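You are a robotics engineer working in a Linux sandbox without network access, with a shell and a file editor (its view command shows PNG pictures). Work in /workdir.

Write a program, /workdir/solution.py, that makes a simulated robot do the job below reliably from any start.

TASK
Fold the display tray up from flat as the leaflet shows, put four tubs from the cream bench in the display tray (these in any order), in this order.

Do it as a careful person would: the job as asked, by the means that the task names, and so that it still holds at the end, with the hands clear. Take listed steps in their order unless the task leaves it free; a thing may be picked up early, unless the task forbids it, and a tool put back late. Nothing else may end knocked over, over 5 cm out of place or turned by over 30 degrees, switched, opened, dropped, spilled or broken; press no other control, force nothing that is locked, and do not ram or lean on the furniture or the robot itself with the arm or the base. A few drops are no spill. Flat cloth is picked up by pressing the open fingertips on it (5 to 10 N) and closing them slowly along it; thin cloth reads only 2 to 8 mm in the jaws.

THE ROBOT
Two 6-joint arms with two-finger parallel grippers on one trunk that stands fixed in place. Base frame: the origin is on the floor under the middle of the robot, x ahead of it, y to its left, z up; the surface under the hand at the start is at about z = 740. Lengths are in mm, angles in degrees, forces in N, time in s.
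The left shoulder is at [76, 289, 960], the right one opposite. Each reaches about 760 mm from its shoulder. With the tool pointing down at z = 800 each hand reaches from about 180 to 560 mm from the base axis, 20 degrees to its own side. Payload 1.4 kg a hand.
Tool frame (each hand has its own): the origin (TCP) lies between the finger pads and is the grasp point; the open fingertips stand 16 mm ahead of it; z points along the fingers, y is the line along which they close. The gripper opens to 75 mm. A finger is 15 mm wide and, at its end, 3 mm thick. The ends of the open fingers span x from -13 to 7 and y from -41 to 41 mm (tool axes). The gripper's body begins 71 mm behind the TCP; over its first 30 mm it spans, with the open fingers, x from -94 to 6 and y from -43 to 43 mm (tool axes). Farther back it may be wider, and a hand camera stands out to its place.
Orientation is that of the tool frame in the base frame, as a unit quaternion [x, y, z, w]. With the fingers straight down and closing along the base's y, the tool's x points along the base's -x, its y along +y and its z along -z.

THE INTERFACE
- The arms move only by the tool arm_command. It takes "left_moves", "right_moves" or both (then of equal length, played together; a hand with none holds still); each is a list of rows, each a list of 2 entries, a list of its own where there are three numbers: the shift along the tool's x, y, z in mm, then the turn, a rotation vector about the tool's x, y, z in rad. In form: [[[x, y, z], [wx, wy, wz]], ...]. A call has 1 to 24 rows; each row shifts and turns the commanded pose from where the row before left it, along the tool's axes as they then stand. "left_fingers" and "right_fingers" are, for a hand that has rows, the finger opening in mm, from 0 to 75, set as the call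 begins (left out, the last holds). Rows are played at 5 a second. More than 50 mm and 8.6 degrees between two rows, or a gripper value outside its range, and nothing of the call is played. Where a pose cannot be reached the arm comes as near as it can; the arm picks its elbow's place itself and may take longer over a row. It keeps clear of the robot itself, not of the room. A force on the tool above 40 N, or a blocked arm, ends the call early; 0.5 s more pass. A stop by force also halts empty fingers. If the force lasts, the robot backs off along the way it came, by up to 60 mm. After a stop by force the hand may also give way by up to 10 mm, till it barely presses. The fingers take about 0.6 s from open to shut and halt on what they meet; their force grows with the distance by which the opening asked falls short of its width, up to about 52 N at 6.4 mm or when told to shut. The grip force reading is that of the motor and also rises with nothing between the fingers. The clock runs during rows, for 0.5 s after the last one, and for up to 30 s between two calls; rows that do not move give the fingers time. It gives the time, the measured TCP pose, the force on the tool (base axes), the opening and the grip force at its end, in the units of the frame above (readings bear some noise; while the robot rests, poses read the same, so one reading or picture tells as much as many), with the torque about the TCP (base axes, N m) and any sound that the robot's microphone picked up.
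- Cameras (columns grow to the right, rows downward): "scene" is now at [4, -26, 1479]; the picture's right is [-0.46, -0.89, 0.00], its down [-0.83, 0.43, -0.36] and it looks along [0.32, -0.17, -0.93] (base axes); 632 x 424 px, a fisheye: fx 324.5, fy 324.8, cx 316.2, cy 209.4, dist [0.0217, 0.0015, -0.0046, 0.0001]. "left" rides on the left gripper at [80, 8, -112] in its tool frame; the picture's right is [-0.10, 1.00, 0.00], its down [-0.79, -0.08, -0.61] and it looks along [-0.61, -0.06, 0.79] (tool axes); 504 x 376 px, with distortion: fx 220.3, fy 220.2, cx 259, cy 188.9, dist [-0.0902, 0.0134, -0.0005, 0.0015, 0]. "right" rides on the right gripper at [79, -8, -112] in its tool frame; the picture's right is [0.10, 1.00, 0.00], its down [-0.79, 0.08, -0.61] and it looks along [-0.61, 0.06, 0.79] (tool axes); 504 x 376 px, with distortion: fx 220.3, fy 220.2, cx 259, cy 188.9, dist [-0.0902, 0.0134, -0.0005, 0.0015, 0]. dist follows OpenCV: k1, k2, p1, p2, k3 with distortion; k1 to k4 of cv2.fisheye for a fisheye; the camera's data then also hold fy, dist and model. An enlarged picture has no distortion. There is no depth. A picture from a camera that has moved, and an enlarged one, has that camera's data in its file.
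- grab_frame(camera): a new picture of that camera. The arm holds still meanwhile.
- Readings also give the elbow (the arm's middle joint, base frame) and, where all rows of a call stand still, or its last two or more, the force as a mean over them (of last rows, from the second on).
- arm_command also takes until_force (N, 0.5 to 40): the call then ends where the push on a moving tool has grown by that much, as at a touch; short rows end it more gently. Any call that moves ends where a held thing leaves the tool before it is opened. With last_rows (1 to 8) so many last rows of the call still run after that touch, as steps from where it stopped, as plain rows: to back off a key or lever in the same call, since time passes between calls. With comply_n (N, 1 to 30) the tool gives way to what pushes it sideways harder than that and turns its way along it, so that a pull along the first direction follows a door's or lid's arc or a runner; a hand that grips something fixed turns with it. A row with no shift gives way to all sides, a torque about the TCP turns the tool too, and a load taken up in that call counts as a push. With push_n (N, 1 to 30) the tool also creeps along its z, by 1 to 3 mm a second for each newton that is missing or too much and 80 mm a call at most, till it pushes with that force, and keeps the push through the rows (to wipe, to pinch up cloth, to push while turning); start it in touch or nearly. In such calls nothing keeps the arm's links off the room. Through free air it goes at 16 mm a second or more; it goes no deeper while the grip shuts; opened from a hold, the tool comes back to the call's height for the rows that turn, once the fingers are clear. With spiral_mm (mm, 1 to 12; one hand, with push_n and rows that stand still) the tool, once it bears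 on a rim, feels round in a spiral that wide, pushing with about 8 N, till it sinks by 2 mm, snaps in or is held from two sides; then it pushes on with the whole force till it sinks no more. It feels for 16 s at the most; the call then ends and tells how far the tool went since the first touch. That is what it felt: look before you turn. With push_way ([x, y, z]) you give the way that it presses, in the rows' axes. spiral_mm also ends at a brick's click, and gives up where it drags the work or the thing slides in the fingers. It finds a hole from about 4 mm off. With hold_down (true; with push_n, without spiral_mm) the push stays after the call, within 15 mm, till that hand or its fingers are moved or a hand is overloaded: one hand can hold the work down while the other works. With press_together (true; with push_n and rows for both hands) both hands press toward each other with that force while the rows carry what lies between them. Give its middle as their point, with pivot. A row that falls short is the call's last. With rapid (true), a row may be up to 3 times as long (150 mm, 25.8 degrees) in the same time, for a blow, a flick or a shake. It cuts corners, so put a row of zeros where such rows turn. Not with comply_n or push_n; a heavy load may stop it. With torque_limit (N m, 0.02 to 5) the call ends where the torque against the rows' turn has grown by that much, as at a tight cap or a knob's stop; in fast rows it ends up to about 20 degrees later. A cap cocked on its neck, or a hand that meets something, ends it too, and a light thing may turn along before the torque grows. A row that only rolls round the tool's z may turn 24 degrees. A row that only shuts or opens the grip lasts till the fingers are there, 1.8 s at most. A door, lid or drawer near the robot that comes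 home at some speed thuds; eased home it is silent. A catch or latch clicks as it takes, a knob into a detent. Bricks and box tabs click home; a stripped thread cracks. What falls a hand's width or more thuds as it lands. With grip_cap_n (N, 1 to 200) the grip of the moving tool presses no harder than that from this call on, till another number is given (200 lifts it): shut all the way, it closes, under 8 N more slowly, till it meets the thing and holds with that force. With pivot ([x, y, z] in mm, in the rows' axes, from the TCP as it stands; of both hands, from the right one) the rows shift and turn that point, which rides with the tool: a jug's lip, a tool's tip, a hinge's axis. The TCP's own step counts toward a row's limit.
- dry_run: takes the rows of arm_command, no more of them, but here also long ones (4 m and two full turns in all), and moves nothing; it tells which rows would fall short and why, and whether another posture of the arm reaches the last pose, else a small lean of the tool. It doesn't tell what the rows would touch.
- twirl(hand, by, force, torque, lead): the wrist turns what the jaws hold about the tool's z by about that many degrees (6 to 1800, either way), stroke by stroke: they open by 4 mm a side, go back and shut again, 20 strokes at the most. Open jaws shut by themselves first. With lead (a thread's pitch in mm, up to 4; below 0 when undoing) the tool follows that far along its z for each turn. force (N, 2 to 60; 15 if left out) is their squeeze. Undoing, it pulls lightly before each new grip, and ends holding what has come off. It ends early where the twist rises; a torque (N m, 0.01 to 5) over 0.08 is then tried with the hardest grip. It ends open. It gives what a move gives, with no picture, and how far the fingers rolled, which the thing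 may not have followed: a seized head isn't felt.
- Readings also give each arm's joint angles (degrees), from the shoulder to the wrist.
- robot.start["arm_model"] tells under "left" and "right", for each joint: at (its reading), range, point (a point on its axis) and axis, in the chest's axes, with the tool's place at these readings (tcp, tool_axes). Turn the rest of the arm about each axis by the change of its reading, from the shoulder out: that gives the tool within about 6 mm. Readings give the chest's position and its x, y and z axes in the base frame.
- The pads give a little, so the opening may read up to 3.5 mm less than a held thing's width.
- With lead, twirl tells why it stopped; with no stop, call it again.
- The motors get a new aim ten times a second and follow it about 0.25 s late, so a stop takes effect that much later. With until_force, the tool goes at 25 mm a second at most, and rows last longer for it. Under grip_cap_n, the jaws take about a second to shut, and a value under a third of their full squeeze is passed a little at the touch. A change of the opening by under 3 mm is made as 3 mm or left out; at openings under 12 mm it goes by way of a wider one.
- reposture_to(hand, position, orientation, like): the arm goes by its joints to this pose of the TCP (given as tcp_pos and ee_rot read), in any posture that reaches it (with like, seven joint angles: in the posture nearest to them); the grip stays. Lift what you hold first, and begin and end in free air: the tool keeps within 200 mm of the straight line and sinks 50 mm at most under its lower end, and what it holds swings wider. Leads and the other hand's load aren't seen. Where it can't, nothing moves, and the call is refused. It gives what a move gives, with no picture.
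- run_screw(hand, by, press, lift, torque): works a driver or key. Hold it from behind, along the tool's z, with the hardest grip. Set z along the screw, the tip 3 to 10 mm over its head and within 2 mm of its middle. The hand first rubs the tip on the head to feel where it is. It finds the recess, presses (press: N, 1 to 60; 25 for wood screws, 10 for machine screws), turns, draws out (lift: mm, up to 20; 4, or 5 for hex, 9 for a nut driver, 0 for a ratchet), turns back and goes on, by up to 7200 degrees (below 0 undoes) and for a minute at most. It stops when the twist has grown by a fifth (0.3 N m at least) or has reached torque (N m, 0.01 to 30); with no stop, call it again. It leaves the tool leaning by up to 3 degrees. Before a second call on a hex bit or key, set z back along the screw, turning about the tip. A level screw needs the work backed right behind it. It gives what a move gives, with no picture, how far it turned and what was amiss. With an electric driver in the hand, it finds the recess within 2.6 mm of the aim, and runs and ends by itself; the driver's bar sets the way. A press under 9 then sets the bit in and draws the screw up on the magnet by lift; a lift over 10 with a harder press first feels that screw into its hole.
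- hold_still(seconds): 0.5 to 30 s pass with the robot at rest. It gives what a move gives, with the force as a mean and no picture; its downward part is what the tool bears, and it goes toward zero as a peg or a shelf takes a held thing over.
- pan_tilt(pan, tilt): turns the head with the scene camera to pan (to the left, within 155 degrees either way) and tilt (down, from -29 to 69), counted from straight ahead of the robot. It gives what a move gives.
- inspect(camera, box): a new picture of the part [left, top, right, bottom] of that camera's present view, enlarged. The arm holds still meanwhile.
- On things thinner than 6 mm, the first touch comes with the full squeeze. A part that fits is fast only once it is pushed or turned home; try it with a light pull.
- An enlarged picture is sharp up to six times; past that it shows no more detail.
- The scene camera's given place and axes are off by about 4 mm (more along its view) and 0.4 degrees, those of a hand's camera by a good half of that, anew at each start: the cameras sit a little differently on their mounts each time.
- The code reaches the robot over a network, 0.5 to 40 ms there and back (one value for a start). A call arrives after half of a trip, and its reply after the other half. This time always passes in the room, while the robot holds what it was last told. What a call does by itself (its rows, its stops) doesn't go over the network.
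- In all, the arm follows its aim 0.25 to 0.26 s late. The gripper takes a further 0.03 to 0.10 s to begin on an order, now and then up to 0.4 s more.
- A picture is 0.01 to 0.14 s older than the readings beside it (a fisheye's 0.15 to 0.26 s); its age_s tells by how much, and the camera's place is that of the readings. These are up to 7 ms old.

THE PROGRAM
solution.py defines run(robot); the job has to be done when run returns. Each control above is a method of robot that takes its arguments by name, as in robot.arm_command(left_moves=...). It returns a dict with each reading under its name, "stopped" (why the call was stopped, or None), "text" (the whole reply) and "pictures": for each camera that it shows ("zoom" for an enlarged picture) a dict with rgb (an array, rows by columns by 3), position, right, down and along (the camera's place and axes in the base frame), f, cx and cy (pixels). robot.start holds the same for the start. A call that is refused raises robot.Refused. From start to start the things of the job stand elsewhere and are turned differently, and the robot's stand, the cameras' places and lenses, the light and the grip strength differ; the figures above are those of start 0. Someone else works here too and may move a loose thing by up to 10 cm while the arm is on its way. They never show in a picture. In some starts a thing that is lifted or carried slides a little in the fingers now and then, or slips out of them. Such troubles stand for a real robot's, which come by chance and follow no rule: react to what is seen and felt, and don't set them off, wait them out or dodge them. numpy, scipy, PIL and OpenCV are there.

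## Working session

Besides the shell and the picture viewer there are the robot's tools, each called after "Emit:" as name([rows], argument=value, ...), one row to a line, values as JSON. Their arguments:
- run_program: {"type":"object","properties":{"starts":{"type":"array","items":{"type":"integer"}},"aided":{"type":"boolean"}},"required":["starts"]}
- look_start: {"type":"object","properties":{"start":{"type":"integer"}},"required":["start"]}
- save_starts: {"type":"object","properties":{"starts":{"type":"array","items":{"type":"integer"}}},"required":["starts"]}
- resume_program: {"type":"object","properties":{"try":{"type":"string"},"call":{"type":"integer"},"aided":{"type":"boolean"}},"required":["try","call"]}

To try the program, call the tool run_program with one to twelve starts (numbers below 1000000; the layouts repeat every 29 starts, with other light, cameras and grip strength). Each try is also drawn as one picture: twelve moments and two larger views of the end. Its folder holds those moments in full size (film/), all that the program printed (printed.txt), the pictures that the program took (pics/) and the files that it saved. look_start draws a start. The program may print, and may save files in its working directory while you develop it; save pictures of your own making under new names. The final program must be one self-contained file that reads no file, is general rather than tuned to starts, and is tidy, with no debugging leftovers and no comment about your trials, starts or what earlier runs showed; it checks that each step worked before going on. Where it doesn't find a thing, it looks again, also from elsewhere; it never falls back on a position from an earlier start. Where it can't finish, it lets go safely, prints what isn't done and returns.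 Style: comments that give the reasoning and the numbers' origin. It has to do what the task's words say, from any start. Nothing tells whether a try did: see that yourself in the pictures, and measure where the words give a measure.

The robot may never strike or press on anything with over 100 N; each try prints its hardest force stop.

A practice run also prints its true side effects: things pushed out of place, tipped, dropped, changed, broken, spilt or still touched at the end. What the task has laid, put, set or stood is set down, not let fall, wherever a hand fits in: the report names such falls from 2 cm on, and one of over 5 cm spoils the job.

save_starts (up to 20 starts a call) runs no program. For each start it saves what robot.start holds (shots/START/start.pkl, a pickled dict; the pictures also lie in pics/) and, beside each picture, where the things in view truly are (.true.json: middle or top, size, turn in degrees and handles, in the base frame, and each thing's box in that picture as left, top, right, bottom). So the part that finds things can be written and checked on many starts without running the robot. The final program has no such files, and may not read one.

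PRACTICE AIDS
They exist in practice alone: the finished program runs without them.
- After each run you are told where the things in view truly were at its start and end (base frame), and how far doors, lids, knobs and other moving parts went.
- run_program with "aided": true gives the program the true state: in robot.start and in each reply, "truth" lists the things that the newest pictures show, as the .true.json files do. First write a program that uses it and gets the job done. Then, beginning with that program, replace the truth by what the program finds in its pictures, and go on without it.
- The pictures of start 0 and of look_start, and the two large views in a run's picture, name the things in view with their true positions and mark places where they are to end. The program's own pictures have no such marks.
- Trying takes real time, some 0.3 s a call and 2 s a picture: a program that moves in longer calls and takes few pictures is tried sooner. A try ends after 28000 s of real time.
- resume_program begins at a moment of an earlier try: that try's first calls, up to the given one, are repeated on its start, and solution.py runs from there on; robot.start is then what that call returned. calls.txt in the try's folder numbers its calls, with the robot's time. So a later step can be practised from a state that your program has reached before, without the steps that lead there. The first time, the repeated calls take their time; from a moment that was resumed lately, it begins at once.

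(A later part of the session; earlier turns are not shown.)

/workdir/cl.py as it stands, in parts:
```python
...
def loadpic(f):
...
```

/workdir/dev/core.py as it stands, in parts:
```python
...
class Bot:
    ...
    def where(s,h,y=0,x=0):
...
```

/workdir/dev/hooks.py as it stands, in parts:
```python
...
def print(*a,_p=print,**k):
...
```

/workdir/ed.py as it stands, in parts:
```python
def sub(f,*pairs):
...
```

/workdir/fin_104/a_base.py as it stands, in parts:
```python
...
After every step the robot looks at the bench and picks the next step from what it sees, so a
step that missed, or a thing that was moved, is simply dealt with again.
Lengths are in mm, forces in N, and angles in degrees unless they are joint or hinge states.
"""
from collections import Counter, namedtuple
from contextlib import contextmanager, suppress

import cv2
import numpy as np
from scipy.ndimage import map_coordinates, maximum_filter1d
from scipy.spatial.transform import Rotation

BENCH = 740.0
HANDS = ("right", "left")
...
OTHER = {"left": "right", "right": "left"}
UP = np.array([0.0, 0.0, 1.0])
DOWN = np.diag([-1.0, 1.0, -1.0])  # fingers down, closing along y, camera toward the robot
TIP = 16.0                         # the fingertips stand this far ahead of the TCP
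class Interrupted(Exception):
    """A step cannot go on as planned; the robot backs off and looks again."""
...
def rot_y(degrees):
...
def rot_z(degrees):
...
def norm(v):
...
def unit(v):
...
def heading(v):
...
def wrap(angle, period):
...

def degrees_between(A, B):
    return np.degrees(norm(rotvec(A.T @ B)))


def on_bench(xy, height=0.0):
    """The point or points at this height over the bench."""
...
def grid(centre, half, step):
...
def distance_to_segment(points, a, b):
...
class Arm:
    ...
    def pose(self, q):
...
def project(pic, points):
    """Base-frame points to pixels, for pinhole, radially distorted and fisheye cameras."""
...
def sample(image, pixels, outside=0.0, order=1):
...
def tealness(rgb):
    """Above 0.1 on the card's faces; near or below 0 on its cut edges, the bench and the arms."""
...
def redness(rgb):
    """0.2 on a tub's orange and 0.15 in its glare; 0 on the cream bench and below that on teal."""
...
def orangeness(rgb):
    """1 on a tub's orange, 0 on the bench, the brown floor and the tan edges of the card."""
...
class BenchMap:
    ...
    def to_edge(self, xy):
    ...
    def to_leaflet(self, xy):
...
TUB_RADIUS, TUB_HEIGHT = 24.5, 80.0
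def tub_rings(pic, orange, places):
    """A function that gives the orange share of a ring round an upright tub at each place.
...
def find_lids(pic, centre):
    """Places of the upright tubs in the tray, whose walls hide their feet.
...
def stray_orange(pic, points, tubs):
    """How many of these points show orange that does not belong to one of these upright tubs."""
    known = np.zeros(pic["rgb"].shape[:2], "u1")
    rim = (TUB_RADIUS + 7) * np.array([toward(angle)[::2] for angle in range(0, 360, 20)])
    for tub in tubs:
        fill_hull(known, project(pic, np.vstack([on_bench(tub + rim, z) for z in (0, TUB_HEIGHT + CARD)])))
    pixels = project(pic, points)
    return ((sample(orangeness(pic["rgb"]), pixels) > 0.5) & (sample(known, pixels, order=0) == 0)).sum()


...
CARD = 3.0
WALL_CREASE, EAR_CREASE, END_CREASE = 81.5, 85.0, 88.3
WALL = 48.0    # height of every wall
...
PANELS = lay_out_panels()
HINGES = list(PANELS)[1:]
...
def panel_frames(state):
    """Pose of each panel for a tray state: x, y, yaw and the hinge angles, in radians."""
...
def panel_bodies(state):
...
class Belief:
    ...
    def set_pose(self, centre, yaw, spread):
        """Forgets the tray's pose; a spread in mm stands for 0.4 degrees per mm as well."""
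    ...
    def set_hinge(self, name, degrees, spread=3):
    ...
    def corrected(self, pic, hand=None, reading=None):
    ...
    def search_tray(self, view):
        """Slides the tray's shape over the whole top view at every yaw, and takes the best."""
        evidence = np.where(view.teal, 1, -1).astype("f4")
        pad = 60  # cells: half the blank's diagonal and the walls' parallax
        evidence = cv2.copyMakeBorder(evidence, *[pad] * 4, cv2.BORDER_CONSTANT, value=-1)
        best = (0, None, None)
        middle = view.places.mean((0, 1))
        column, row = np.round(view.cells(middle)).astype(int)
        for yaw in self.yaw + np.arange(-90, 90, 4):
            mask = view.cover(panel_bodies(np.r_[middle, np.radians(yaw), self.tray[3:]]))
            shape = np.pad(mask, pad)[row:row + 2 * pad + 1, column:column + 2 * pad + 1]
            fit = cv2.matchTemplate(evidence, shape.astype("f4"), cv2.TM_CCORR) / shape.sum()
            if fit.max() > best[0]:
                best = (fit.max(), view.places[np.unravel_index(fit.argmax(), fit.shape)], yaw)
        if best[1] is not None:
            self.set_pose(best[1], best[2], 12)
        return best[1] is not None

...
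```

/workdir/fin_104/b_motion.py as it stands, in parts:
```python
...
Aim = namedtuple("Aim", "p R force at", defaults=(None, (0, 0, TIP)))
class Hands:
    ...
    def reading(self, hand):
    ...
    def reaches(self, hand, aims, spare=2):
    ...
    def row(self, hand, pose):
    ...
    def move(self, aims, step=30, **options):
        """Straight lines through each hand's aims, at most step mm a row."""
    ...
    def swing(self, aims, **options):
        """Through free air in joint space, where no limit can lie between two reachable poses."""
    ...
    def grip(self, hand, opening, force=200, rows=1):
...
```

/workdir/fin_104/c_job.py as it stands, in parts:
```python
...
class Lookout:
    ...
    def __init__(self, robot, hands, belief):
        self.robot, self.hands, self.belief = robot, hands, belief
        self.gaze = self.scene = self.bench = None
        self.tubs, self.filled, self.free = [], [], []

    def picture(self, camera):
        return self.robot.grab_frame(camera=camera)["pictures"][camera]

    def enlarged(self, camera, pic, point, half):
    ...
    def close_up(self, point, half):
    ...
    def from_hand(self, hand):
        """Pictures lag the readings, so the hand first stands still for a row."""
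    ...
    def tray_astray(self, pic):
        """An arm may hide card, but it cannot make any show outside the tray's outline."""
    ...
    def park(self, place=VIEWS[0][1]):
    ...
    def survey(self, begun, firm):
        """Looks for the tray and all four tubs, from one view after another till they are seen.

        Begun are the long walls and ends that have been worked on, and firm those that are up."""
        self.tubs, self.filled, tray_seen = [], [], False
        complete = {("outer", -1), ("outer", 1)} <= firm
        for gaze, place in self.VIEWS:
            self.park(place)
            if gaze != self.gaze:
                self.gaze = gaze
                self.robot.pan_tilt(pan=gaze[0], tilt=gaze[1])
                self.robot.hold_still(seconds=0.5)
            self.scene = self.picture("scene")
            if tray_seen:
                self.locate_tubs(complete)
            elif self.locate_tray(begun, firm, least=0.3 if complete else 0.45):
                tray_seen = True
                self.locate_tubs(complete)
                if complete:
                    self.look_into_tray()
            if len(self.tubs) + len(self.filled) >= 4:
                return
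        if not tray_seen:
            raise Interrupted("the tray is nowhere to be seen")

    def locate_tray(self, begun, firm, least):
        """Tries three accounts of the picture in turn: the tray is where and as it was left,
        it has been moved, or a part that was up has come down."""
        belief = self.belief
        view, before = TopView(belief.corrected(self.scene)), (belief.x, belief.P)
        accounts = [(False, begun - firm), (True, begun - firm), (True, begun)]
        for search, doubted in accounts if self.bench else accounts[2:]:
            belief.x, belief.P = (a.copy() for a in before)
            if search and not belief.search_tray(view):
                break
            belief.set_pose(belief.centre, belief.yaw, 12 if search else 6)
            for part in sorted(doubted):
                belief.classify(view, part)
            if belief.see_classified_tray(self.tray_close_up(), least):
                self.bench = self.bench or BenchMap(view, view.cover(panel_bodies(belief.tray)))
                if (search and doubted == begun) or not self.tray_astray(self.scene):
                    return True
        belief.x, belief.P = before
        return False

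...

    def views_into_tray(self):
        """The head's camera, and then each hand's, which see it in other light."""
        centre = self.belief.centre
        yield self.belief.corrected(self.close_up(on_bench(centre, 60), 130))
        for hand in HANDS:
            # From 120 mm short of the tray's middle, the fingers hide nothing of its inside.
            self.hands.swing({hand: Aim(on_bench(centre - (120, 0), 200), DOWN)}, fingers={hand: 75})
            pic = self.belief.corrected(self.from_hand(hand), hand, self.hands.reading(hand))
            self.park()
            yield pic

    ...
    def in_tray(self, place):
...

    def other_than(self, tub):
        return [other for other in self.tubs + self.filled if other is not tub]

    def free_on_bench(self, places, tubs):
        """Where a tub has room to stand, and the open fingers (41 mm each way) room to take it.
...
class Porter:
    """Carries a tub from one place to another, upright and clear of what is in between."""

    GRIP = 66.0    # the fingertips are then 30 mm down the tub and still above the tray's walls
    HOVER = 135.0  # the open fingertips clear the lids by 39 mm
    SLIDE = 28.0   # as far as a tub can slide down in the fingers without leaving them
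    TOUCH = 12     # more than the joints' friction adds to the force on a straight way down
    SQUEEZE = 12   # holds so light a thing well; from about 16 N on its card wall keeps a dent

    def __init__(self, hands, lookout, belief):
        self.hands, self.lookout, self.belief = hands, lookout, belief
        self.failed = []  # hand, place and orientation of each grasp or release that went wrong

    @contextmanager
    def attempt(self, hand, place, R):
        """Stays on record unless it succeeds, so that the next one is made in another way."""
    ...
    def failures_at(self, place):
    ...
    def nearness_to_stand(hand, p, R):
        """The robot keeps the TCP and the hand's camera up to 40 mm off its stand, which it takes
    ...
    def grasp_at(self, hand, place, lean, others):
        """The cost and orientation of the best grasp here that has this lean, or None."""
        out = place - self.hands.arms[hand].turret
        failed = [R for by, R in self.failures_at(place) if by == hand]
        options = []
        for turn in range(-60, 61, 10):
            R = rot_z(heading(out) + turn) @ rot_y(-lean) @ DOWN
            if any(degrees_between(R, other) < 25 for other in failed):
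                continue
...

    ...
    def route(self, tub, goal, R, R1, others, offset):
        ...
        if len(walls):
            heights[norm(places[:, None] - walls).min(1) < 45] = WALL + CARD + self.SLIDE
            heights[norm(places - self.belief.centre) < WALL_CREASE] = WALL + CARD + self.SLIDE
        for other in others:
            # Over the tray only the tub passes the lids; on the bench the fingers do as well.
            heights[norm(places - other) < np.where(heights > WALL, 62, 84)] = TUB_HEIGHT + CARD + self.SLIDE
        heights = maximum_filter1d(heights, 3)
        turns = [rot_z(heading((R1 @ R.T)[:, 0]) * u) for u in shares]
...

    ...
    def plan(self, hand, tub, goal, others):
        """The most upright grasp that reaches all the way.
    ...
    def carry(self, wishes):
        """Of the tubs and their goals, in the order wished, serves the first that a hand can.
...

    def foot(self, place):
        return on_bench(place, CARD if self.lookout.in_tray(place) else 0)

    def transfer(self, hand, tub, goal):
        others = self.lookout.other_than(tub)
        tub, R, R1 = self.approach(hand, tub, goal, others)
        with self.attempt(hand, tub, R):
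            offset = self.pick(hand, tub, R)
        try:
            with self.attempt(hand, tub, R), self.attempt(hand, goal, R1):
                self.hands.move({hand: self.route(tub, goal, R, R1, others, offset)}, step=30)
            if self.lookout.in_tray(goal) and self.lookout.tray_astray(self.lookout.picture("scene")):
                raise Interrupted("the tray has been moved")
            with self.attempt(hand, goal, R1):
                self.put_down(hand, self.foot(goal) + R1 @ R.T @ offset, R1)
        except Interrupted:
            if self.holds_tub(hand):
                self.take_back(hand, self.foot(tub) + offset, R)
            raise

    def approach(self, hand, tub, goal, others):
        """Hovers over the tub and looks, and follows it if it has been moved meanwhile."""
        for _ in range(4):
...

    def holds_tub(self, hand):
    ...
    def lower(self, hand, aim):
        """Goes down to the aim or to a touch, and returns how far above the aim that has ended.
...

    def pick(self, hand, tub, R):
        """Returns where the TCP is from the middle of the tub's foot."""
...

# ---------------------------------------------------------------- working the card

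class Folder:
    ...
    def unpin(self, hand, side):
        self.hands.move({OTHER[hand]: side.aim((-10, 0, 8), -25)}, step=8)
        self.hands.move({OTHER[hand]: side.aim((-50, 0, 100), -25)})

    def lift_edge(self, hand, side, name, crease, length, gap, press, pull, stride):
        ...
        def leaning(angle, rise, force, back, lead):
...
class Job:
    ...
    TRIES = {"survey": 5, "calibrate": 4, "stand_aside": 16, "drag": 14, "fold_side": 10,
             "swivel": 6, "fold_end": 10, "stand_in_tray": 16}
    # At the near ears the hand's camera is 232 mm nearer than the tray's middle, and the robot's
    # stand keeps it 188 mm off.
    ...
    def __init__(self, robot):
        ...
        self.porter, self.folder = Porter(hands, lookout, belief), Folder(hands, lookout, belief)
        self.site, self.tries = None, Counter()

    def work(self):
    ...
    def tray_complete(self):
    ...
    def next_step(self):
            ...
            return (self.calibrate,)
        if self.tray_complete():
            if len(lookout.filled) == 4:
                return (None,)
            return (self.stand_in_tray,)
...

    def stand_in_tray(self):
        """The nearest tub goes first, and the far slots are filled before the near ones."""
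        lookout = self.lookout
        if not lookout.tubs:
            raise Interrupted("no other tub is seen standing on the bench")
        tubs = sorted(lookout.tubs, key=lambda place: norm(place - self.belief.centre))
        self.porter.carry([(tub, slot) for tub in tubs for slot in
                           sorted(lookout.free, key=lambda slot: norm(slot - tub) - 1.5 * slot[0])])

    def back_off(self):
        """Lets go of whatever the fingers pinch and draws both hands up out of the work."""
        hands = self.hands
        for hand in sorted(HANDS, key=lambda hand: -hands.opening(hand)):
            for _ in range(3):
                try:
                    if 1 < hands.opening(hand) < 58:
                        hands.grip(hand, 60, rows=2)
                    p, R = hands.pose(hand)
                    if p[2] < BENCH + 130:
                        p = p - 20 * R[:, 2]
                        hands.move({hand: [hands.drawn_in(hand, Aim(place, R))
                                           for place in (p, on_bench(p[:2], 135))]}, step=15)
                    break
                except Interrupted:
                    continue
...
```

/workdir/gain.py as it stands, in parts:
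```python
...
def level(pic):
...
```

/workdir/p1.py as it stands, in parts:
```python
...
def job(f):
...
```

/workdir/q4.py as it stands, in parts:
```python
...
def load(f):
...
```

```bash
cd /workdir && python3 t5.py | paste - - - ; cat p1.py
```

```text
[ 60.1 300. ] [[-148.  173.]	 [ -88.  118.]	 [  22.  175.]
 [ -88.   88.]	 [   2.  178.]	 [-118.  118.]]
release: yaws that work at TCP heights 55 and 170	55 250 .......##.......##......	55 300 .......###.....###......
55 350 .......###########......	55 400 .......###########......	55 450 ......+###########+.....
55 500 .......###########......	55 550 .......+#########+......	50 250 .......##.......##......
50 300 .......####...####......	50 350 ......#############.....	50 400 ......#############.....
50 450 ......+###########+.....	50 500 ......+###########+.....	50 550 .......+#########+......
45 250 .......##.......##......	45 300 ......######.######.....	45 350 ......#############.....
45 400 ......#############.....	45 450 ......+###########+.....	45 500 ......+###########+.....
45 550 .......+#########+......	-40 250 ....#####+++++++#####...	-40 300 ...#####+++...+++#####..
-40 350 ....####+.......+####...	-40 400 ....###+.........+###...	-40 450 ....###...........###...
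-40 500 ....##.............##...	-40 550 ....#+.............+#...	-45 250 ....####+++++++++####...
-45 300 ...#####++.....++#####..	-45 350 ....###++.......++###...	-45 400 ....###+.........+###...
-45 450 ....##+...........+##...	-45 500 ....##.............##...	-45 550 ....#+.............+#...
-50 250 ....####+++...+++####...	-50 300 ...####++.......++####..	-50 350 ....###+.........+###...
-50 400 ....###...........###...	-50 450 ....##+...........+##...	-50 500 ....##.............##...
-50 550 ....#...............#...	grasp	45 200 ........................
45 250 .......##.......##......	45 300 ......######.######.....	45 350 ......#############.....
45 400 ......#############.....	45 450 ......+###########+.....	45 500 ......+###########+.....
45 550 .......+#########+......	45 600 .........#######........	45 650 ..........+++++.........
40 200 ........................	40 250 ......###.......###.....	40 300 ......#############.....
40 350 ......#############.....	40 400 ......#############.....	40 450 ......#############.....
40 500 ......+###########+.....	40 550 .......+#########+......	40 600 .........+#####+........
40 650 ...........+++..........	0 200 .......###########......	0 250 ....#################...
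0 300 ....#################...	0 350 ....#################...	0 400 ....#################...
0 450 ....######+++++######...	0 500 .....++++.......++++....	0 550 ........................
0 600 ........................	0 650 ........................	-35 200 ......######+######.....
-35 250 ....######+++++######...	-35 300 ...######+++++++######..	-35 350 ....####++.....++####...
-35 400 ....###++.......++###...	-35 450 ....###+.........+###...	-35 500 ....##+...........+##...
-35 550 ....#+.............+#...	-35 600 ....+...............+...	-35 650 ........................
-40 200 ......####+++++####.....	-40 250 ....#####+++++++#####...	-40 300 ...#####++++.++++#####..
-40 350 ....####+.......+####...	-40 400 ....###+.........+###...	-40 450 ....###...........###...
-40 500 ....##.............##...	-40 550 ....#+.............+#...	-40 600 ....+...............+...
-40 650 ........................		
exec(open('cl.py').read().split("if __name__=='__main__':\n    fs")[0])
def job(f):
    d=pickle.loads(zlib.decompress(open(f,'rb').read()));m=Mock();m.start={**d['reply'],**d['start']};j=Job(m)
    for k,o in dict(job=j,belief=j.belief,hands=j.hands,lookout=j.lookout,folder=j.folder,porter=j.porter).items():o.__dict__.update(d[k])
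    L=j.lookout;L.scene=d['scene'];L.bench=B=BenchMap.__new__(BenchMap);B.edge,B.leaflet=(a.astype('f4') for a in d['bench']);B.view=TopView.__new__(TopView);return j
```

```bash
cd /workdir && python3 - <<'E'
import json,cv2,numpy as np
exec(open('fin/a_base.py').read())
d='runs/104_start50009/pics/'
import os
print([f for f in os.listdir(d) if f.startswith('404')],[f for f in os.listdir(d) if f.startswith('407')])
pic={k:(np.array(v) if isinstance(v,list) else v) for k,v in json.load(open(d+'404_zoom.json')).items()}
pic['rgb']=cv2.imread(d+'404_zoom.png')[...,::-1].copy()
lids=find_lids(pic,np.array([443,-13.]));print(lids)
red,teal=redness(pic['rgb']),tealness(pic['rgb'])
t=min(lids,key=lambda l:l[1])
for z in range(82,-3,-2):
    ring=tub_rings(pic,red,t[None]);ring2=tub_rings(pic,(teal>.06).astype('f4'),t[None])
    print(z,'%.2f %.2f'%(ring(24.3,z+3,np.arange(130,231,4))[0],ring2(24.3,z+3,np.arange(130,231,4))[0]),end=' | ')
E
cat cl.py | head -30; grep -n "stray_orange" fin/*.py
```

```text
['404_zoom.png', '404_zoom.json'] ['407_left.json', '407_left.png']
[array([471.31578947,  17.31578947]), array([402.85714286,  26.71428571]), array([477.375, -49.75 ])]
82 0.13 0.00 | 80 0.21 0.00 | 78 0.27 0.00 | 76 0.25 0.00 | 74 0.15 0.00 | 72 -0.08 0.48 | 70 -0.15 0.81 | 68 -0.12 0.63 | 66 -0.05 0.21 | 64 -0.03 0.13 | 62 -0.05 0.15 | 60 -0.13 0.77 | 58 -0.17 0.85 | 56 -0.15 0.81 | 54 -0.00 0.32 | 52 0.17 0.00 | 50 0.23 0.00 | 48 0.23 0.00 | 46 0.21 0.00 | 44 0.18 0.00 | 42 0.14 0.00 | 40 0.12 0.00 | 38 0.11 0.00 | 36 0.11 0.00 | 34 0.12 0.00 | 32 0.15 0.00 | 30 0.17 0.00 | 28 0.18 0.00 | 26 0.17 0.00 | 24 0.17 0.00 | 22 0.13 0.00 | 20 0.10 0.00 | 18 0.12 0.00 | 16 0.16 0.00 | 14 0.15 0.00 | 12 0.12 0.00 | 10 0.14 0.00 | 8 0.16 0.00 | 6 0.09 0.00 | 4 -0.05 0.27 | 2 -0.14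 0.99 | 0 -0.17 1.00 | -2 -0.17 1.00 | exec(open('mock.py').read().split("if __name__")[0])
import glob,json,pickle,zlib
def loadpic(f):
    p={k:np.array(v) if isinstance(v,list) else v for k,v in json.load(open(f+'.json')).items()};p['rgb']=cv2.imread(f+'.png')[...,::-1].copy();return p
def belief(f):
    d=pickle.loads(zlib.decompress(open(f,'rb').read()));j=Job(Mock());j.belief.__dict__.update(d['belief']);return j
if __name__=='__main__':
    fs=sorted(glob.glob('runs/048_start10/pics/*scene.json'));print(fs)
    j=belief('runs/048_start10/328.state');b=j.belief;I=[]
    for f in fs[:4]:
        p=loadpic(f[:-5]);v=TopView(b.corrected(p));names=[(k,1) for k in('outer','top','inner')];sc=[]
        for shape in [(90,90,90),(50,50,20),(36,40,20),(17,66,21),(0,3,3),(30,3,3)]:
            st=b.tray;st[[3+HINGES.index(n) for n in names]]=np.radians(shape);sc.append((np.where(v.teal,1,-1)*v.cover(panel_bodies(st))).sum())
        print(sc);c=v.cells(b.centre).astype(int);s=np.s_[c[1]-40:c[1]+40,c[0]-55:c[0]+55]
        I.append(cv2.resize(np.vstack([v.rgb[s][...,::-1],np.dstack([v.teal[s]*255]*3).astype('u1')]),None,fx=3,fy=3))
    cv2.imwrite('m.png',np.hstack(I))
fin/a_base.py:404:        if stray_orange(pic, core, tubs):
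fin/a_base.py:426:def stray_orange(pic, points, tubs):
fin/c_job.py:146:            clear = stray_orange(pic, mouth, lids + self.tubs) < 40
```

```bash
cd /workdir && sed -n 574,600p fin/a_base.py && python3 - <<'E'
from ed import *
sub('fin/a_base.py',
'''        if stray_orange(pic, core, tubs):
''','''        if len(stray_orange(pic, core, tubs)):
''',
'''    """How many of these points show orange that does not belong to one of these upright tubs."""
''','''    """Those of the points that show orange which does not belong to one of these upright tubs."""
''',
'''    return ((sample(orangeness(pic["rgb"]), pixels) > 0.5) & (sample(known, pixels, order=0) == 0)).sum()
''','''    return points[(sample(orangeness(pic["rgb"]), pixels) > 0.5) & (sample(known, pixels, order=0) == 0)]


def densest(points):
    """The middle, seen from above, of the thickest tub-sized cluster among the points."""
    near = norm(points[:, None] - points) < TUB_HEIGHT / 2
    return points[near[near.sum(1).argmax()], :2].mean(0)
''',
'''        evidence = np.where(view.teal, 1, -1).astype("f4")
''','''        evidence = np.where(view.teal, 1, orangeness(view.rgb) - 1).astype("f4")  # tubs may hide card
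''')
s=open('fin/a_base.py').read()
s+='''

# ---------------------------------------------------------------- a tub that has fallen

# A tub in any attitude: its middle, and the direction from its foot to its lid.
Attitude = namedtuple("Attitude", "middle axis")
PLAIN, ORANGE, TEAL = range(3)


def cast_at_tubs(eye, rays, tubs):
    """For each tub and ray, the distance at which they meet (or infinity) and the colour there."""
    w = eye - tubs.middle
    slope, start = tubs.axis @ rays.T + 1e-9, (w * tubs.axis).sum(1)[:, None]
    # A ray is inside where it is both within the round wall and between the two ends.
    a, b = 1 + 1e-9 - slope ** 2, w @ rays.T - start * slope
    c = norm(w)[:, None] ** 2 - start ** 2 - TUB_RADIUS ** 2
    root, half = np.sqrt(np.maximum(b * b - a * c, 0)), TUB_HEIGHT / 2 / np.abs(slope)
    enter = np.maximum((-b - root) / a, -start / slope - half)
    leave = np.minimum((-b + root) / a, -start / slope + half)
    # From the foot up: a grey metal rim, the orange label, its teal band, and the orange lid.
    band = np.digitize(start + enter * slope + TUB_HEIGHT / 2, (4, 53, 73))
    return np.where(enter < leave, enter, np.inf), np.take((PLAIN, ORANGE, TEAL, ORANGE), band)


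class Sight:
    """A bundle of a camera's rays round a point, and what the tray and known tubs account for."""

    def __init__(self, pic, point, tray, standing):
        self.eye = pic["position"]
        ahead = unit(point - self.eye)
        right = unit(np.cross(pic["down"], ahead))
        targets = point + grid((0, 0), 77, 3.5) @ [right, np.cross(ahead, right)]
        self.rays = (targets - self.eye) / norm(targets - self.eye)[:, None]
        self.depth, known = np.full(len(targets), np.inf), np.full(len(targets), PLAIN)
        things = [(self.cast_at_panel(PANELS[name], *frame), TEAL)
                  for name, frame in panel_frames(tray).items()]
        for foot in standing:
            tub = Attitude(np.array([foot + UP * TUB_HEIGHT / 2]), UP[None])
            things.append([row[0] for row in cast_at_tubs(self.eye, self.rays, tub)])
        for distance, colour in things:
            known = np.where(distance < self.depth, colour, known)
            self.depth = np.minimum(self.depth, distance)
        pixels = project(pic, targets)
        orange = sample(np.clip((redness(pic["rgb"]) - 0.05) / 0.06, 0, 1), pixels)
        teal = sample(np.clip(tealness(pic["rgb"]) / 0.09, 0, 1), pixels)
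        # White letters fill half of the band, so teal counts half as much as orange.
        misfit = np.array([orange + teal / 2, 1 - orange + teal / 2, orange + (1 - teal) / 2])
        self.gain = (np.choose(known, misfit) - misfit) * 3.5 ** 2

    def cast_at_panel(self, panel, R, t):
        eye, rays = (self.eye - t) @ R - UP * CARD / 2, self.rays @ R
        distance = -eye[2] / (rays[:, 2] + 1e-9)
        spots = (eye + distance[:, None] * rays)[:, :2]
        inside = (spots > np.min(panel.outline, 0)) & (spots < np.max(panel.outline, 0))
        return np.where(inside.all(1) & (distance > 0), distance, np.inf)

    def score(self, tubs):
        """For each tub, the area (square mm) that it would explain, less what it would get wrong."""
        distance, colour = cast_at_tubs(self.eye, self.rays, tubs)
        return (np.choose(colour, self.gain) * (distance < self.depth + 4)).sum(1)


def fit_attitude(sights, place):
    """Tries random attitudes round a place, and then ever nearer to the best of them.

    Returns None unless the best explains a tenth of a tub's side (3900 square mm) in the mean."""
    random = np.random.default_rng(0).normal
    middles, axes = on_bench(place, 35) + random(0, 20, (2500, 3)), random(0, (1, 1, 0.5), (2500, 3))
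    for spread in np.geomspace(10, 0.5, 14):
        axes = axes / norm(axes)[:, None]
        resting = BENCH + TUB_HEIGHT / 2 * np.abs(axes[:, 2]) + TUB_RADIUS * norm(axes[:, :2])
        middles[:, 2] = np.maximum(middles[:, 2], resting)
        scores = np.mean([sight.score(Attitude(middles, axes)) for sight in sights], axis=0)
        parents = np.repeat(np.argsort(-scores)[:12], 25)
        # Of each parent's 25 children one is itself, and one the same turned end for end.
        child = np.arange(len(parents))[:, None] % 25
        steps = random(0, spread, (2, len(parents), 3)) * (child > 1)
        middles, axes = middles[parents] + steps[0], axes[parents] * np.where(child == 1, -1, 1) + steps[1] / 30
    return Attitude(middles[0], axes[0]) if scores.max() > 390 else None
'''
open('fin/a_base.py','w').write(s)
E
cat > t6.py <<'E'
exec(open('p1.py').read())
import time
j=job('runs/105_start50001/379.state');b=j.belief
d='runs/105_start50001/pics/'
b.set_pose((513,-116),88,3)
for n in HINGES:b.set_hinge(n,90,1)
pic=b.corrected(loadpic(d+'439_zoom'));sc=b.corrected(loadpic(d+'438_scene'))
b.set_pose((507,-121),88,3)
for P,st in(((532,-417),[]),((490,-85),[on_bench((561,-171),3),on_bench((540,-74),3)])):
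  for p in(sc,pic):
    t=time.time();S=Sight(p,on_bench(P,35),b.tray,st);r=fit_attitude([S],np.array(P,float));print(P,r,r and S.score(Attitude(r.middle[None],r.axis[None])),time.time()-t)
E
head -12 mock.py; python3 t6.py
```

```text
    return np.mean((np.min(on, 0) < 0.06) & (np.max(beside, 0) > 0.09))


def find_fingertips(pic, expected):
    """Pixels of the two dark fingertips, which point up the picture, or None."""
    grey = cv2.GaussianBlur(pic["rgb"][..., 1].astype("f4"), (0, 0), 0.8)
    mm = pic["f"] / 150  # the tips are 150 mm from the camera
    tips = []
    for u, v in expected:
        x0, y0 = max(int(u - 9 * mm), 0), max(int(v - 9 * mm), 0)
        patch = grey[y0:int(v + 14 * mm), x0:int(u + 9 * mm)]
        ground = np.percentile(patch[:int(3 * mm)], 20)
        finger = np.percentile(patch[-int(4 * mm):], 15)
        if ground < finger + 35:
            return None
        # The slits in the card are as dark as a finger, but only 1 mm wide.
        dark = cv2.morphologyEx((patch < (ground + finger) / 2).astype("u1"), cv2.MORPH_OPEN, disc(int(mm)))
        count, labels, stats, _ = cv2.connectedComponentsWithStats(dark)
        if count < 2:
            return None
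        rows, columns = np.nonzero(labels == 1 + stats[1:, cv2.CC_STAT_AREA].argmax())
        if rows.min() < 2:
            return None
        tips.append([x0 + columns[rows < rows.min() + 1.5 * mm].mean(), y0 + rows.min() - 0.5])
    return np.array(tips)


import pickle,sys,inspect as I
exec(''.join(open(f'fin/{f}.py').read() for f in('a_base','b_motion','c_job')))
np.set_printoptions(precision=1,suppress=True,linewidth=160)
class Mock:
    Refused=KeyError
    def __init__(s,n=3):
        s.start=pickle.load(open(f'shots/{n}/start.pkl','rb'));s.r=dict(s.start);s.worst={};s.t=0
        s.c={h:(np.array(s.r[h+'_tcp_pos'],float),Rotation.from_quat(s.r[h+'_ee_rot']).as_matrix()) for h in HANDS}
    def arm_command(s,**kw):
        st=[f.function for f in I.stack(0)[1:6]];name=[f for f in st if f not in('play','move','swing','grip','insist','shut')][0]
        n=max(len(kw.get(h+'_moves',[])) for h in HANDS);s.t+=n/5+.5
        for i in range(n):
(532, -417) Attitude(middle=array([ 514.8, -412.6,  781. ]), axis=array([-1. ,  0.3,  0. ])) [2865.7] 1.039522647857666
(532, -417) None None 0.8543117046356201
(490, -85) Attitude(middle=array([493.6, -83.9, 765.1]), axis=array([-0.1,  1. ,  0. ])) [3599.5] 0.8605616092681885
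(490, -85) Attitude(middle=array([491.7, -85.2, 767.3]), axis=array([-0. ,  1. , -0.1])) [3368.3] 0.8878750801086426
```

```bash
cd /workdir && python3 - <<'E'
from ed import *
sub('fin/a_base.py',
'''from contextlib import contextmanager, suppress
''','''from contextlib import contextmanager, suppress
from itertools import permutations, product
''',
'''    near = norm(points[:, None] - points) < TUB_HEIGHT / 2
''','''    points = points[::1 + len(points) // 1000]
    near = norm(points[:, None] - points) < TUB_HEIGHT / 2
''',
'''def degrees_between(A, B):
''','''def leaning(yaw, lean):
    """A hand whose fingers slant toward this heading; a positive lean lowers its camera."""
    return rot_z(yaw) @ rot_y(-lean) @ DOWN


def degrees_between(A, B):
''',
'''        middles, axes = middles[parents] + steps[0], axes[parents] * np.where(child == 1, -1, 1) + steps[1] / 30
''','''        middles = middles[parents] + steps[0]
        axes = axes[parents] * np.where(child == 1, -1, 1) + steps[1] / 30
''',
'''step that missed, or a thing that was moved, is simply dealt with again.
''','''step that missed, or a thing that was moved, is simply dealt with again, and a tub that has
slipped out and fallen over is stood up.
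''')
sub('fin/c_job.py',
'''        self.tubs, self.filled, self.free = [], [], []

''','''        self.tubs, self.filled, self.free = [], [], []
        self.doubted = None  # a tub that seemed to stand, but could not be taken
        self.suspect = None  # where a tub may have fallen over

''',
'''        self.tubs, self.filled, tray_seen = [], [], False
''','''        self.tubs, self.filled, self.suspect = [], [], None
        scenes, tray_seen = [], False
''',
'''            self.scene = self.picture("scene")
            if tray_seen:
''','''            self.scene = self.picture("scene")
            scenes.append(self.scene)
            if tray_seen:
''',
'''            if len(self.tubs) + len(self.filled) >= 4:
                return
        if not tray_seen:
            raise Interrupted("the tray is nowhere to be seen")
''','''            if len(self.tubs) + len(self.filled) >= 4 or self.suspect is not None:
                break
        if not tray_seen:
            raise Interrupted("the tray is nowhere to be seen")
        if self.suspect is None:
            self.suspect = self.locate_fallen(scenes)
''',
'''        accounts = [(False, begun - firm), (True, begun - firm), (True, begun)]
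''','''        if self.bench:
            view.teal &= self.bench.leaflet > -20  # its drawings of the tray are no card
        accounts = [(False, begun - firm), (True, begun - firm), (True, begun)]
''',
'''    def views_into_tray(self):
''','''    def locate_fallen(self, scenes):
        """A lying tub either passes for a standing one, or shows as orange that none explains."""
        known = self.tubs + self.filled
        if self.doubted is not None and any(norm(tub - self.doubted) < 30 for tub in known):
            return self.doubted
        if len(known) >= 4:
            return None
        places = grid((450, 0), 600, 4)
        points = on_bench(places[self.bench.to_edge(places) > -10], 35)
        stray = max((stray_orange(self.belief.corrected(pic), points, known) for pic in scenes), key=len)
        return densest(stray) if len(stray) > 22 else None  # 350 square mm, as in the tray

    def examine(self, place):
        """The attitude of the tub near this place (None if there is none), and the other tubs."""
        hands, belief, point = self.hands, self.belief, on_bench(place, 35)
        others = sorted(self.tubs + self.filled, key=lambda tub: norm(tub - place))
        if len(others) >= 4 or (others and norm(others[0] - place) < 30):
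            del others[0]
        self.doubted = None
        self.park()
        pics = [belief.corrected(self.close_up(point, 110))]
        hand = min(HANDS, key=lambda hand: norm(place - hands.arms[hand].turret))
        turret = hands.arms[hand].turret
        for turn in (-45, 45):
            # From 120 mm off, the camera sees the tub short of the fingertips; it keeps within
            # 350 mm of the turret, so that the hand, 80 mm farther out, stays upright.
            out = place - (rot_z(heading(place - turret) + turn) @ [120, 0, 0])[:2] - turret
            eye = turret + out * min(350 / norm(out), 1)
            R = leaning(heading(place - eye), 0)
            aim = Aim(on_bench(eye, 180) - 80 * R[:, 0], R)
            if hands.reaches(hand, [aim]):
                hands.swing({hand: aim}, fingers={hand: 75})
                pics.append(belief.corrected(self.from_hand(hand), hand, hands.reading(hand)))
        self.park()
        feet = [self.foot(tub) for tub in others]
        return fit_attitude([Sight(pic, point, belief.tray, feet) for pic in pics], place), others

    def views_into_tray(self):
''',
'''            clear = stray_orange(pic, mouth, lids + self.tubs) < 40
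            if clear:
                break
''','''            stray = stray_orange(pic, mouth, lids + self.tubs)
            if clear := len(stray) < 40:
                break
        self.suspect = None if clear else densest(stray)
''',
'''    def other_than(self, tub):
''','''    def foot(self, place):
        return on_bench(place, CARD if self.in_tray(place) else 0)

    def other_than(self, tub):
''',
'''    def foot(self, place):
        return on_bench(place, CARD if self.lookout.in_tray(place) else 0)

''','',
'''    TOUCH = 12 ''','''    CLEAR = 42.0   # that slide, and 14 mm for the arm's sag and for the corners that it cuts
    TOUCH = 12 ''',
'''            R = rot_z(heading(out) + turn) @ rot_y(-lean) @ DOWN
''','''            R = leaning(heading(out) + turn, lean)
''',
'''.min(1) < 45] = WALL + CARD + self.SLIDE
''','''.min(1) < 45] = WALL + CARD + self.CLEAR
''',
'''< WALL_CREASE] = WALL + CARD + self.SLIDE
''','''< WALL_CREASE] = WALL + CARD + self.CLEAR
''',
'''= TUB_HEIGHT + CARD + self.SLIDE
''','''= TUB_HEIGHT + CARD + self.CLEAR
''')
s=open('fin/c_job.py').read()
a=s.index('    def transfer(self, hand, tub, goal):');b=s.index('    def approach(self')
s=s[:a]+'''    def transfer(self, hand, tub, goal):
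        lookout, others = self.lookout, self.lookout.other_than(tub)
        lookout.doubted = tub
        tub, R, R1 = self.approach(hand, tub, goal, others)
        with self.attempt(hand, tub, R):
            self.seize(hand, Aim(on_bench(tub, self.GRIP), R))
        lookout.doubted = None
        offset = self.hands.pose(hand)[0] - lookout.foot(tub)
        offset -= R[:, 1] * (offset @ R[:, 1])  # the fingers have centred the tub between them
        route = self.route(tub, goal, R, R1, others, offset)
        with self.or_back(hand, route, Aim(lookout.foot(tub) + offset, R)):
            with self.attempt(hand, tub, R), self.attempt(hand, goal, R1):
                self.hands.move({hand: route}, step=30)
            if lookout.in_tray(goal) and lookout.tray_astray(lookout.picture("scene")):
                raise Interrupted("the tray has been moved")
            with self.attempt(hand, goal, R1):
                self.put_down(hand, Aim(lookout.foot(goal) + R1 @ R.T @ offset, R1))

'''+s[b:]
a=s.index('    def pick(self, hand, tub, R):');b=s.index('# ---------------------------------------------------------------- working the card')
s=s[:a]+'''    def seize(self, hand, aim):
        if self.lower(hand, aim) > 10:
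            raise Interrupted("the fingers have met something on their way down")
        self.hands.grip(hand, 0, force=self.SQUEEZE, rows=3)
        if not self.holds_tub(hand):
            raise Interrupted("the fingers missed the tub")

    def put_down(self, hand, aim):
        """Lets go only with the tub pressed lightly on what it is to stand on."""
        hands = self.hands
        # A tub that has slid in the fingers lands a little early, but one on a wall 48 mm early.
        if self.lower(hand, Aim(aim.p, aim.R, -4 * UP, (0, 0, 0))) > self.SLIDE:
            raise Interrupted("the tub has met something on its way down")
        if not self.holds_tub(hand):
            raise Interrupted("the tub has slipped out")
        hands.grip(hand, 60, rows=2)
        hands.move({hand: Aim(on_bench(aim.p[:2], self.HOVER), aim.R)}, step=20)

    def above(self, hand, aim):
        """The aim raised till a held tub clears everything, or else as far as the arm reaches."""
        heights = self.GRIP + np.arange(TUB_HEIGHT + CARD + self.CLEAR, 20, -7)
        aims = [Aim(on_bench(aim.p[:2], height), aim.R) for height in heights]
        return next((raised for raised in aims if self.hands.reaches(hand, [raised])), aims[-1])

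    @contextmanager
    def or_back(self, hand, route, origin):
        """If a carry goes wrong with the tub still held, takes it back along its route."""
        try:
            yield
        except Interrupted:
            if self.holds_tub(hand):
                here = Aim(*self.hands.pose(hand))
                reached = np.argmin([norm(aim.p[:2] - here.p[:2]) for aim in route])
                way = [self.above(hand, aim) for aim in [here, *route[reached::-1]]]
                self.hands.move({hand: way}, step=20)
                self.put_down(hand, origin)
            raise


# A way to take a fallen tub, and the lean at which the hand then has it upright or else level.
Grasp = namedtuple("Grasp", "cost hand yaw lean p opening last_lean upright")


class Righter:
    """Picks up a tub that has fallen over, and stands it on the bench.

    The fingers close across it while they slant along it, and slanting them the other way then
    rights it. Where the arm or the room does not allow that, the tub is first laid down in the
    open, with its lid toward the robot, and righted in the next step."""

    def __init__(self, hands, lookout, porter):
        self.hands, self.lookout, self.porter = hands, lookout, porter
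        self.others, self.card = [], None

    def right_tub(self, place):
        hands, porter = self.hands, self.porter
        tub, self.others = self.lookout.examine(place)
        # A tub cannot rest at a tilt of under 10 degrees, so that is the fit's own error.
        if tub is None or (tub.axis[2] > 0.985 and tub.middle[2] < BENCH + TUB_HEIGHT / 2 + 15):
            return
        card = np.vstack(panel_bodies(self.lookout.belief.tray))
        self.card = card[card[:, 2] > BENCH + 8]
        plans = ((grasp, self.way_out(tub, grasp)) for grasp in self.grasps(tub))
        grasp, way = next((plan for plan in plans if plan[1]), (None, None))
        if grasp is None:
            raise Interrupted("no hand can take the fallen tub")
        hand, origin = grasp.hand, Aim(grasp.p, leaning(grasp.yaw, grasp.lean))
        with porter.attempt(hand, tub.middle[:2], origin.R):
            hands.swing({hand: porter.above(hand, origin)}, fingers={hand: grasp.opening})
            porter.seize(hand, origin)
            with porter.or_back(hand, way[:-1], origin):
                hands.move({hand: way[:-1]}, step=25)
                porter.put_down(hand, way[-1])

    def gaps(self, points):
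        """How far each point is from what it could meet on its way straight down to there."""
        xy, height = points[:, :2], points[:, 2] - BENCH - CARD
        gaps = [height, self.lookout.bench.to_leaflet(xy) + 20]
        gaps += [np.maximum(norm(xy - tub) - TUB_RADIUS, height - TUB_HEIGHT) for tub in self.others]
        if len(self.card):  # its edges are sampled every 5 mm
            beside, over = cdist(xy, self.card[:, :2]), points[:, 2:] - self.card[:, 2]
            gaps.append(np.maximum(beside, over).min(1) - 2.5)
        return np.min(gaps, axis=0)

    def room_for(self, hand, aim, opening):
        """The least gap round the fingers, which slant and thicken, the body and the camera."""
        fingers = [(x, side * (opening / 2 + 3 + 0.1 * up), TIP - up) for side in (-1, 1)
                   for up in range(0, 80, 12) for x in np.linspace(7, -13 - 0.4 * up, 5)]
        body = product((6, -44, -94), (-43, 0, 43), (-71, -101))
        camera = product((55, 108), (-28, 28), (-88, -136))
        gap = self.gaps(aim.p + np.array([*fingers, *body, *camera]) @ aim.R.T).min()
        return gap - self.porter.nearness_to_stand(hand, aim.p, aim.R)

    def grasps(self, tub):
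        """Those that the arms reach and that pinch nothing else, the most promising first."""
        grasps, failed = [], self.porter.failures_at(tub.middle[:2])
        for hand, turn, lean in product(HANDS, range(0, 360, 20), range(-40, 46, 5)):
            out = tub.middle[:2] - self.hands.arms[hand].turret
            yaw = heading(out) + wrap(heading(tub.axis) + turn - heading(out), 360)
            R = leaning(yaw, lean)
            if abs(R[:, 1] @ tub.axis) > 0.12:
                continue
            tilt = np.degrees(np.arctan2(tub.axis @ rot_z(yaw)[:, 0], tub.axis[2]))
            # Beyond these leans the gripper's body or its camera comes down to the bench.
            upright = -51 < lean + tilt < 56
            last_lean = lean + tilt - (0 if upright else 90 * np.sign(tilt))
            cost = 0.2 * abs(lean) + 0.2 * abs(last_lean) + 50 * (not upright)
            cost += 40 * sum(by == hand and degrees_between(R, other) < 25 for by, other in failed)
            options = []
            for shift in (10, 0, 20, -12, 27):  # toward the lid; 10 mm is where a carry holds it
                # Just over the axis of a lying tub, the fingertips keep off the bench.
                aim = Aim(tub.middle + shift * tub.axis + 5 * norm(tub.axis[:2]) * UP, R)
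                if self.hands.reaches(hand, [aim]):
                    for opening in (75, 62):
                        cramped = max(6 - self.room_for(hand, aim, opening), 0)
                        extra = 8 * cramped + 0.3 * abs(shift - 10) + 0.5 * (75 - opening)
                        options.append(Grasp(cost + extra, hand, yaw, lean, aim.p, opening, last_lean, upright))
            grasps += sorted(options, key=lambda grasp: grasp.cost)[:1]
        return sorted((grasp for grasp in grasps if grasp.cost < 250), key=lambda grasp: grasp.cost)

    def places_for(self, hand, tub):
        """Free places off the tray, near by and at the reach where the wrist turns most freely."""
        places = grid((400, 0), 520, 40)
        tray = np.vstack(panel_bodies(self.lookout.belief.tray))[:, :2]
        places = places[self.lookout.free_on_bench(places, self.others) & (cdist(places, tray).min(1) > 90)]
        reach = norm(places - self.hands.arms[hand].turret)
        cost = norm(places - tub.middle[:2]) + 4 * np.maximum(np.abs(reach - 360) - 40, 0)
        return places[np.argsort(cost)[:10]]

    def way_out(self, tub, grasp):
        """Aims that lift and turn the tub and, last of them, set it down; or None."""
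        hand, turret = grasp.hand, self.hands.arms[grasp.hand].turret
        R = leaning(grasp.yaw, grasp.lean)
        held, lid = R.T @ (tub.middle - grasp.p), R.T @ tub.axis
        rest = TUB_HEIGHT / 2 if grasp.upright else TUB_RADIUS
        for place in self.places_for(hand, tub):
            for yaw in sorted(heading(place - turret) + np.arange(-120, 121, 15),
                              key=lambda yaw: abs(yaw - grasp.yaw)):
                R1 = leaning(yaw, grasp.last_lean)
                end = Aim(on_bench(place, rest) - R1 @ held, R1)
                if ((grasp.upright or (R1 @ lid)[:2] @ unit(turret - place) > 0.4)
                        and self.hands.reaches(hand, [end, Aim(on_bench(end.p[:2], Porter.HOVER), R1)])
                        and self.room_for(hand, end, 60) > 6):
                    way = self.crossing(grasp, held, end.p, yaw)
                    if way:
                        return way + [end]
        return None

    def crossing(self, grasp, held, goal, yaw):
        """The lowest level way on which the hand and the tub (47 mm each way) turn freely."""
        hand = grasp.hand
        count = 2 + int(max(norm(goal - grasp.p) / 30, abs(yaw - grasp.yaw) / 12, 7))
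        stages = np.linspace([*grasp.p[:2], grasp.yaw, grasp.lean], [*goal[:2], yaw, grasp.last_lean], count)
        for height in np.arange(max(grasp.p[2] - BENCH + 50, 100), 215, 20):
            way = [Aim(on_bench(stage[:2], height), leaning(*stage[2:])) for stage in stages]
            if not self.hands.reaches(hand, way):
                return None
            if (self.gaps(np.array([aim.p + aim.R @ held for aim in way])).min() > 47 + 12
                    and all(self.room_for(hand, aim, 50) > 12 for aim in way)):
                return way
        return None


'''+s[b:]
open('fin/c_job.py','w').write(s)
sub('fin/a_base.py','''from scipy.spatial.transform import Rotation
''','''from scipy.spatial.distance import cdist
from scipy.spatial.transform import Rotation
''')
sub('fin/c_job.py',
'''        self.hands.move({OTHER[hand]: side.aim((-50, 0, 100), -25)})
''','''        self.hands.move({OTHER[hand]: [side.aim((u, 0, 100), -25) for u in (-50, -95)]})
''',
'''             "swivel": 6, "fold_end": 10, "stand_in_tray": 16}
''','''             "swivel": 6, "fold_end": 10, "stand_in_tray": 16, "right_tub": 12}
''',
'''        self.site, self.tries = None, Counter()
''','''        self.righter = Righter(hands, lookout, self.porter)
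        self.site, self.tries = None, Counter()
''',
'''        if self.tray_complete():
            if len(lookout.filled) == 4:
''','''        # A tub that cannot be righted does not keep the rest from being done.
        if lookout.suspect is not None and self.tries["right_tub"] < self.TRIES["right_tub"]:
            return self.righter.right_tub, lookout.suspect
        if self.tray_complete():
            if len(lookout.filled) == 4:
''')
s=open('fin/c_job.py').read()
a=s.index('    def stand_in_tray(self):');b=s.index('    def back_off(self')
s=s[:a]+'''    def stand_in_tray(self):
        """Of all orders, takes the one that lifts fewest tubs over others and fills far slots first."""
        lookout = self.lookout
        if not lookout.tubs:
            raise Interrupted("no other tub is seen standing on the bench")
        tubs = sorted(lookout.tubs, key=lambda place: norm(place - self.belief.centre))[:4]
        slots = lookout.free

        def cost(moves):
            total, waiting, placed = 0, dict(enumerate(tubs)), list(lookout.filled)
            for i, k in moves:
                tub, slot = waiting.pop(i), slots[k]
                passed = sum(distance_to_segment(other, tub, slot) < 64 for other in [*waiting.values(), *placed])
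                nearer = sum(other[0] < slot[0] - lookout.SLOT for other in placed)
                total += norm(slot - tub) + 300 * passed + 60 * nearer
                placed.append(slot)
            return total

        orders = [list(zip(*order)) for order in
                  product(permutations(range(len(tubs))), permutations(range(len(slots))))]
        firsts = dict.fromkeys(move for moves in sorted(orders, key=cost) for move in moves[:1])
        self.porter.carry([(tubs[i], slots[k]) for i, k in firsts])

'''+s[b:]
open('fin/c_job.py','w').write(s)
E
grep -n "leaning" fin/c_job.py | head -30; awk 'length>110 {print FILENAME": "FNR}' fin/*.py; grep -n "self.foot\|take_back\|\.pick(" fin/*.py
```

```text
163:            R = leaning(heading(place - eye), 0)
281:            R = leaning(heading(out) + turn, lean)
501:        hand, origin = grasp.hand, Aim(grasp.p, leaning(grasp.yaw, grasp.lean))
534:            R = leaning(yaw, lean)
567:        R = leaning(grasp.yaw, grasp.lean)
573:                R1 = leaning(yaw, grasp.last_lean)
589:            way = [Aim(on_bench(stage[:2], height), leaning(*stage[2:])) for stage in stages]
730:    # The other hand pins the base with its shut fingertips, leaning 25 degrees away so that
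855:        def leaning(angle, rise, force, back, lead):
867:            if way < 0:  # leaning back by 20 degrees stands the fingers' slanting side upright
869:                return leaning(angle, rise, force, back, lead)
872:                aim = leaning(angle, rise, force, back, 3 + 33 * np.tan(np.radians(back)))
938:    # An end is rolled with the fingers 40 mm apart and leaning outward by 50 degrees. The upper
fin/c_job.py: 551
fin/c_job.py: 1164
fin/c_job.py:169:        feet = [self.foot(tub) for tub in others]
```

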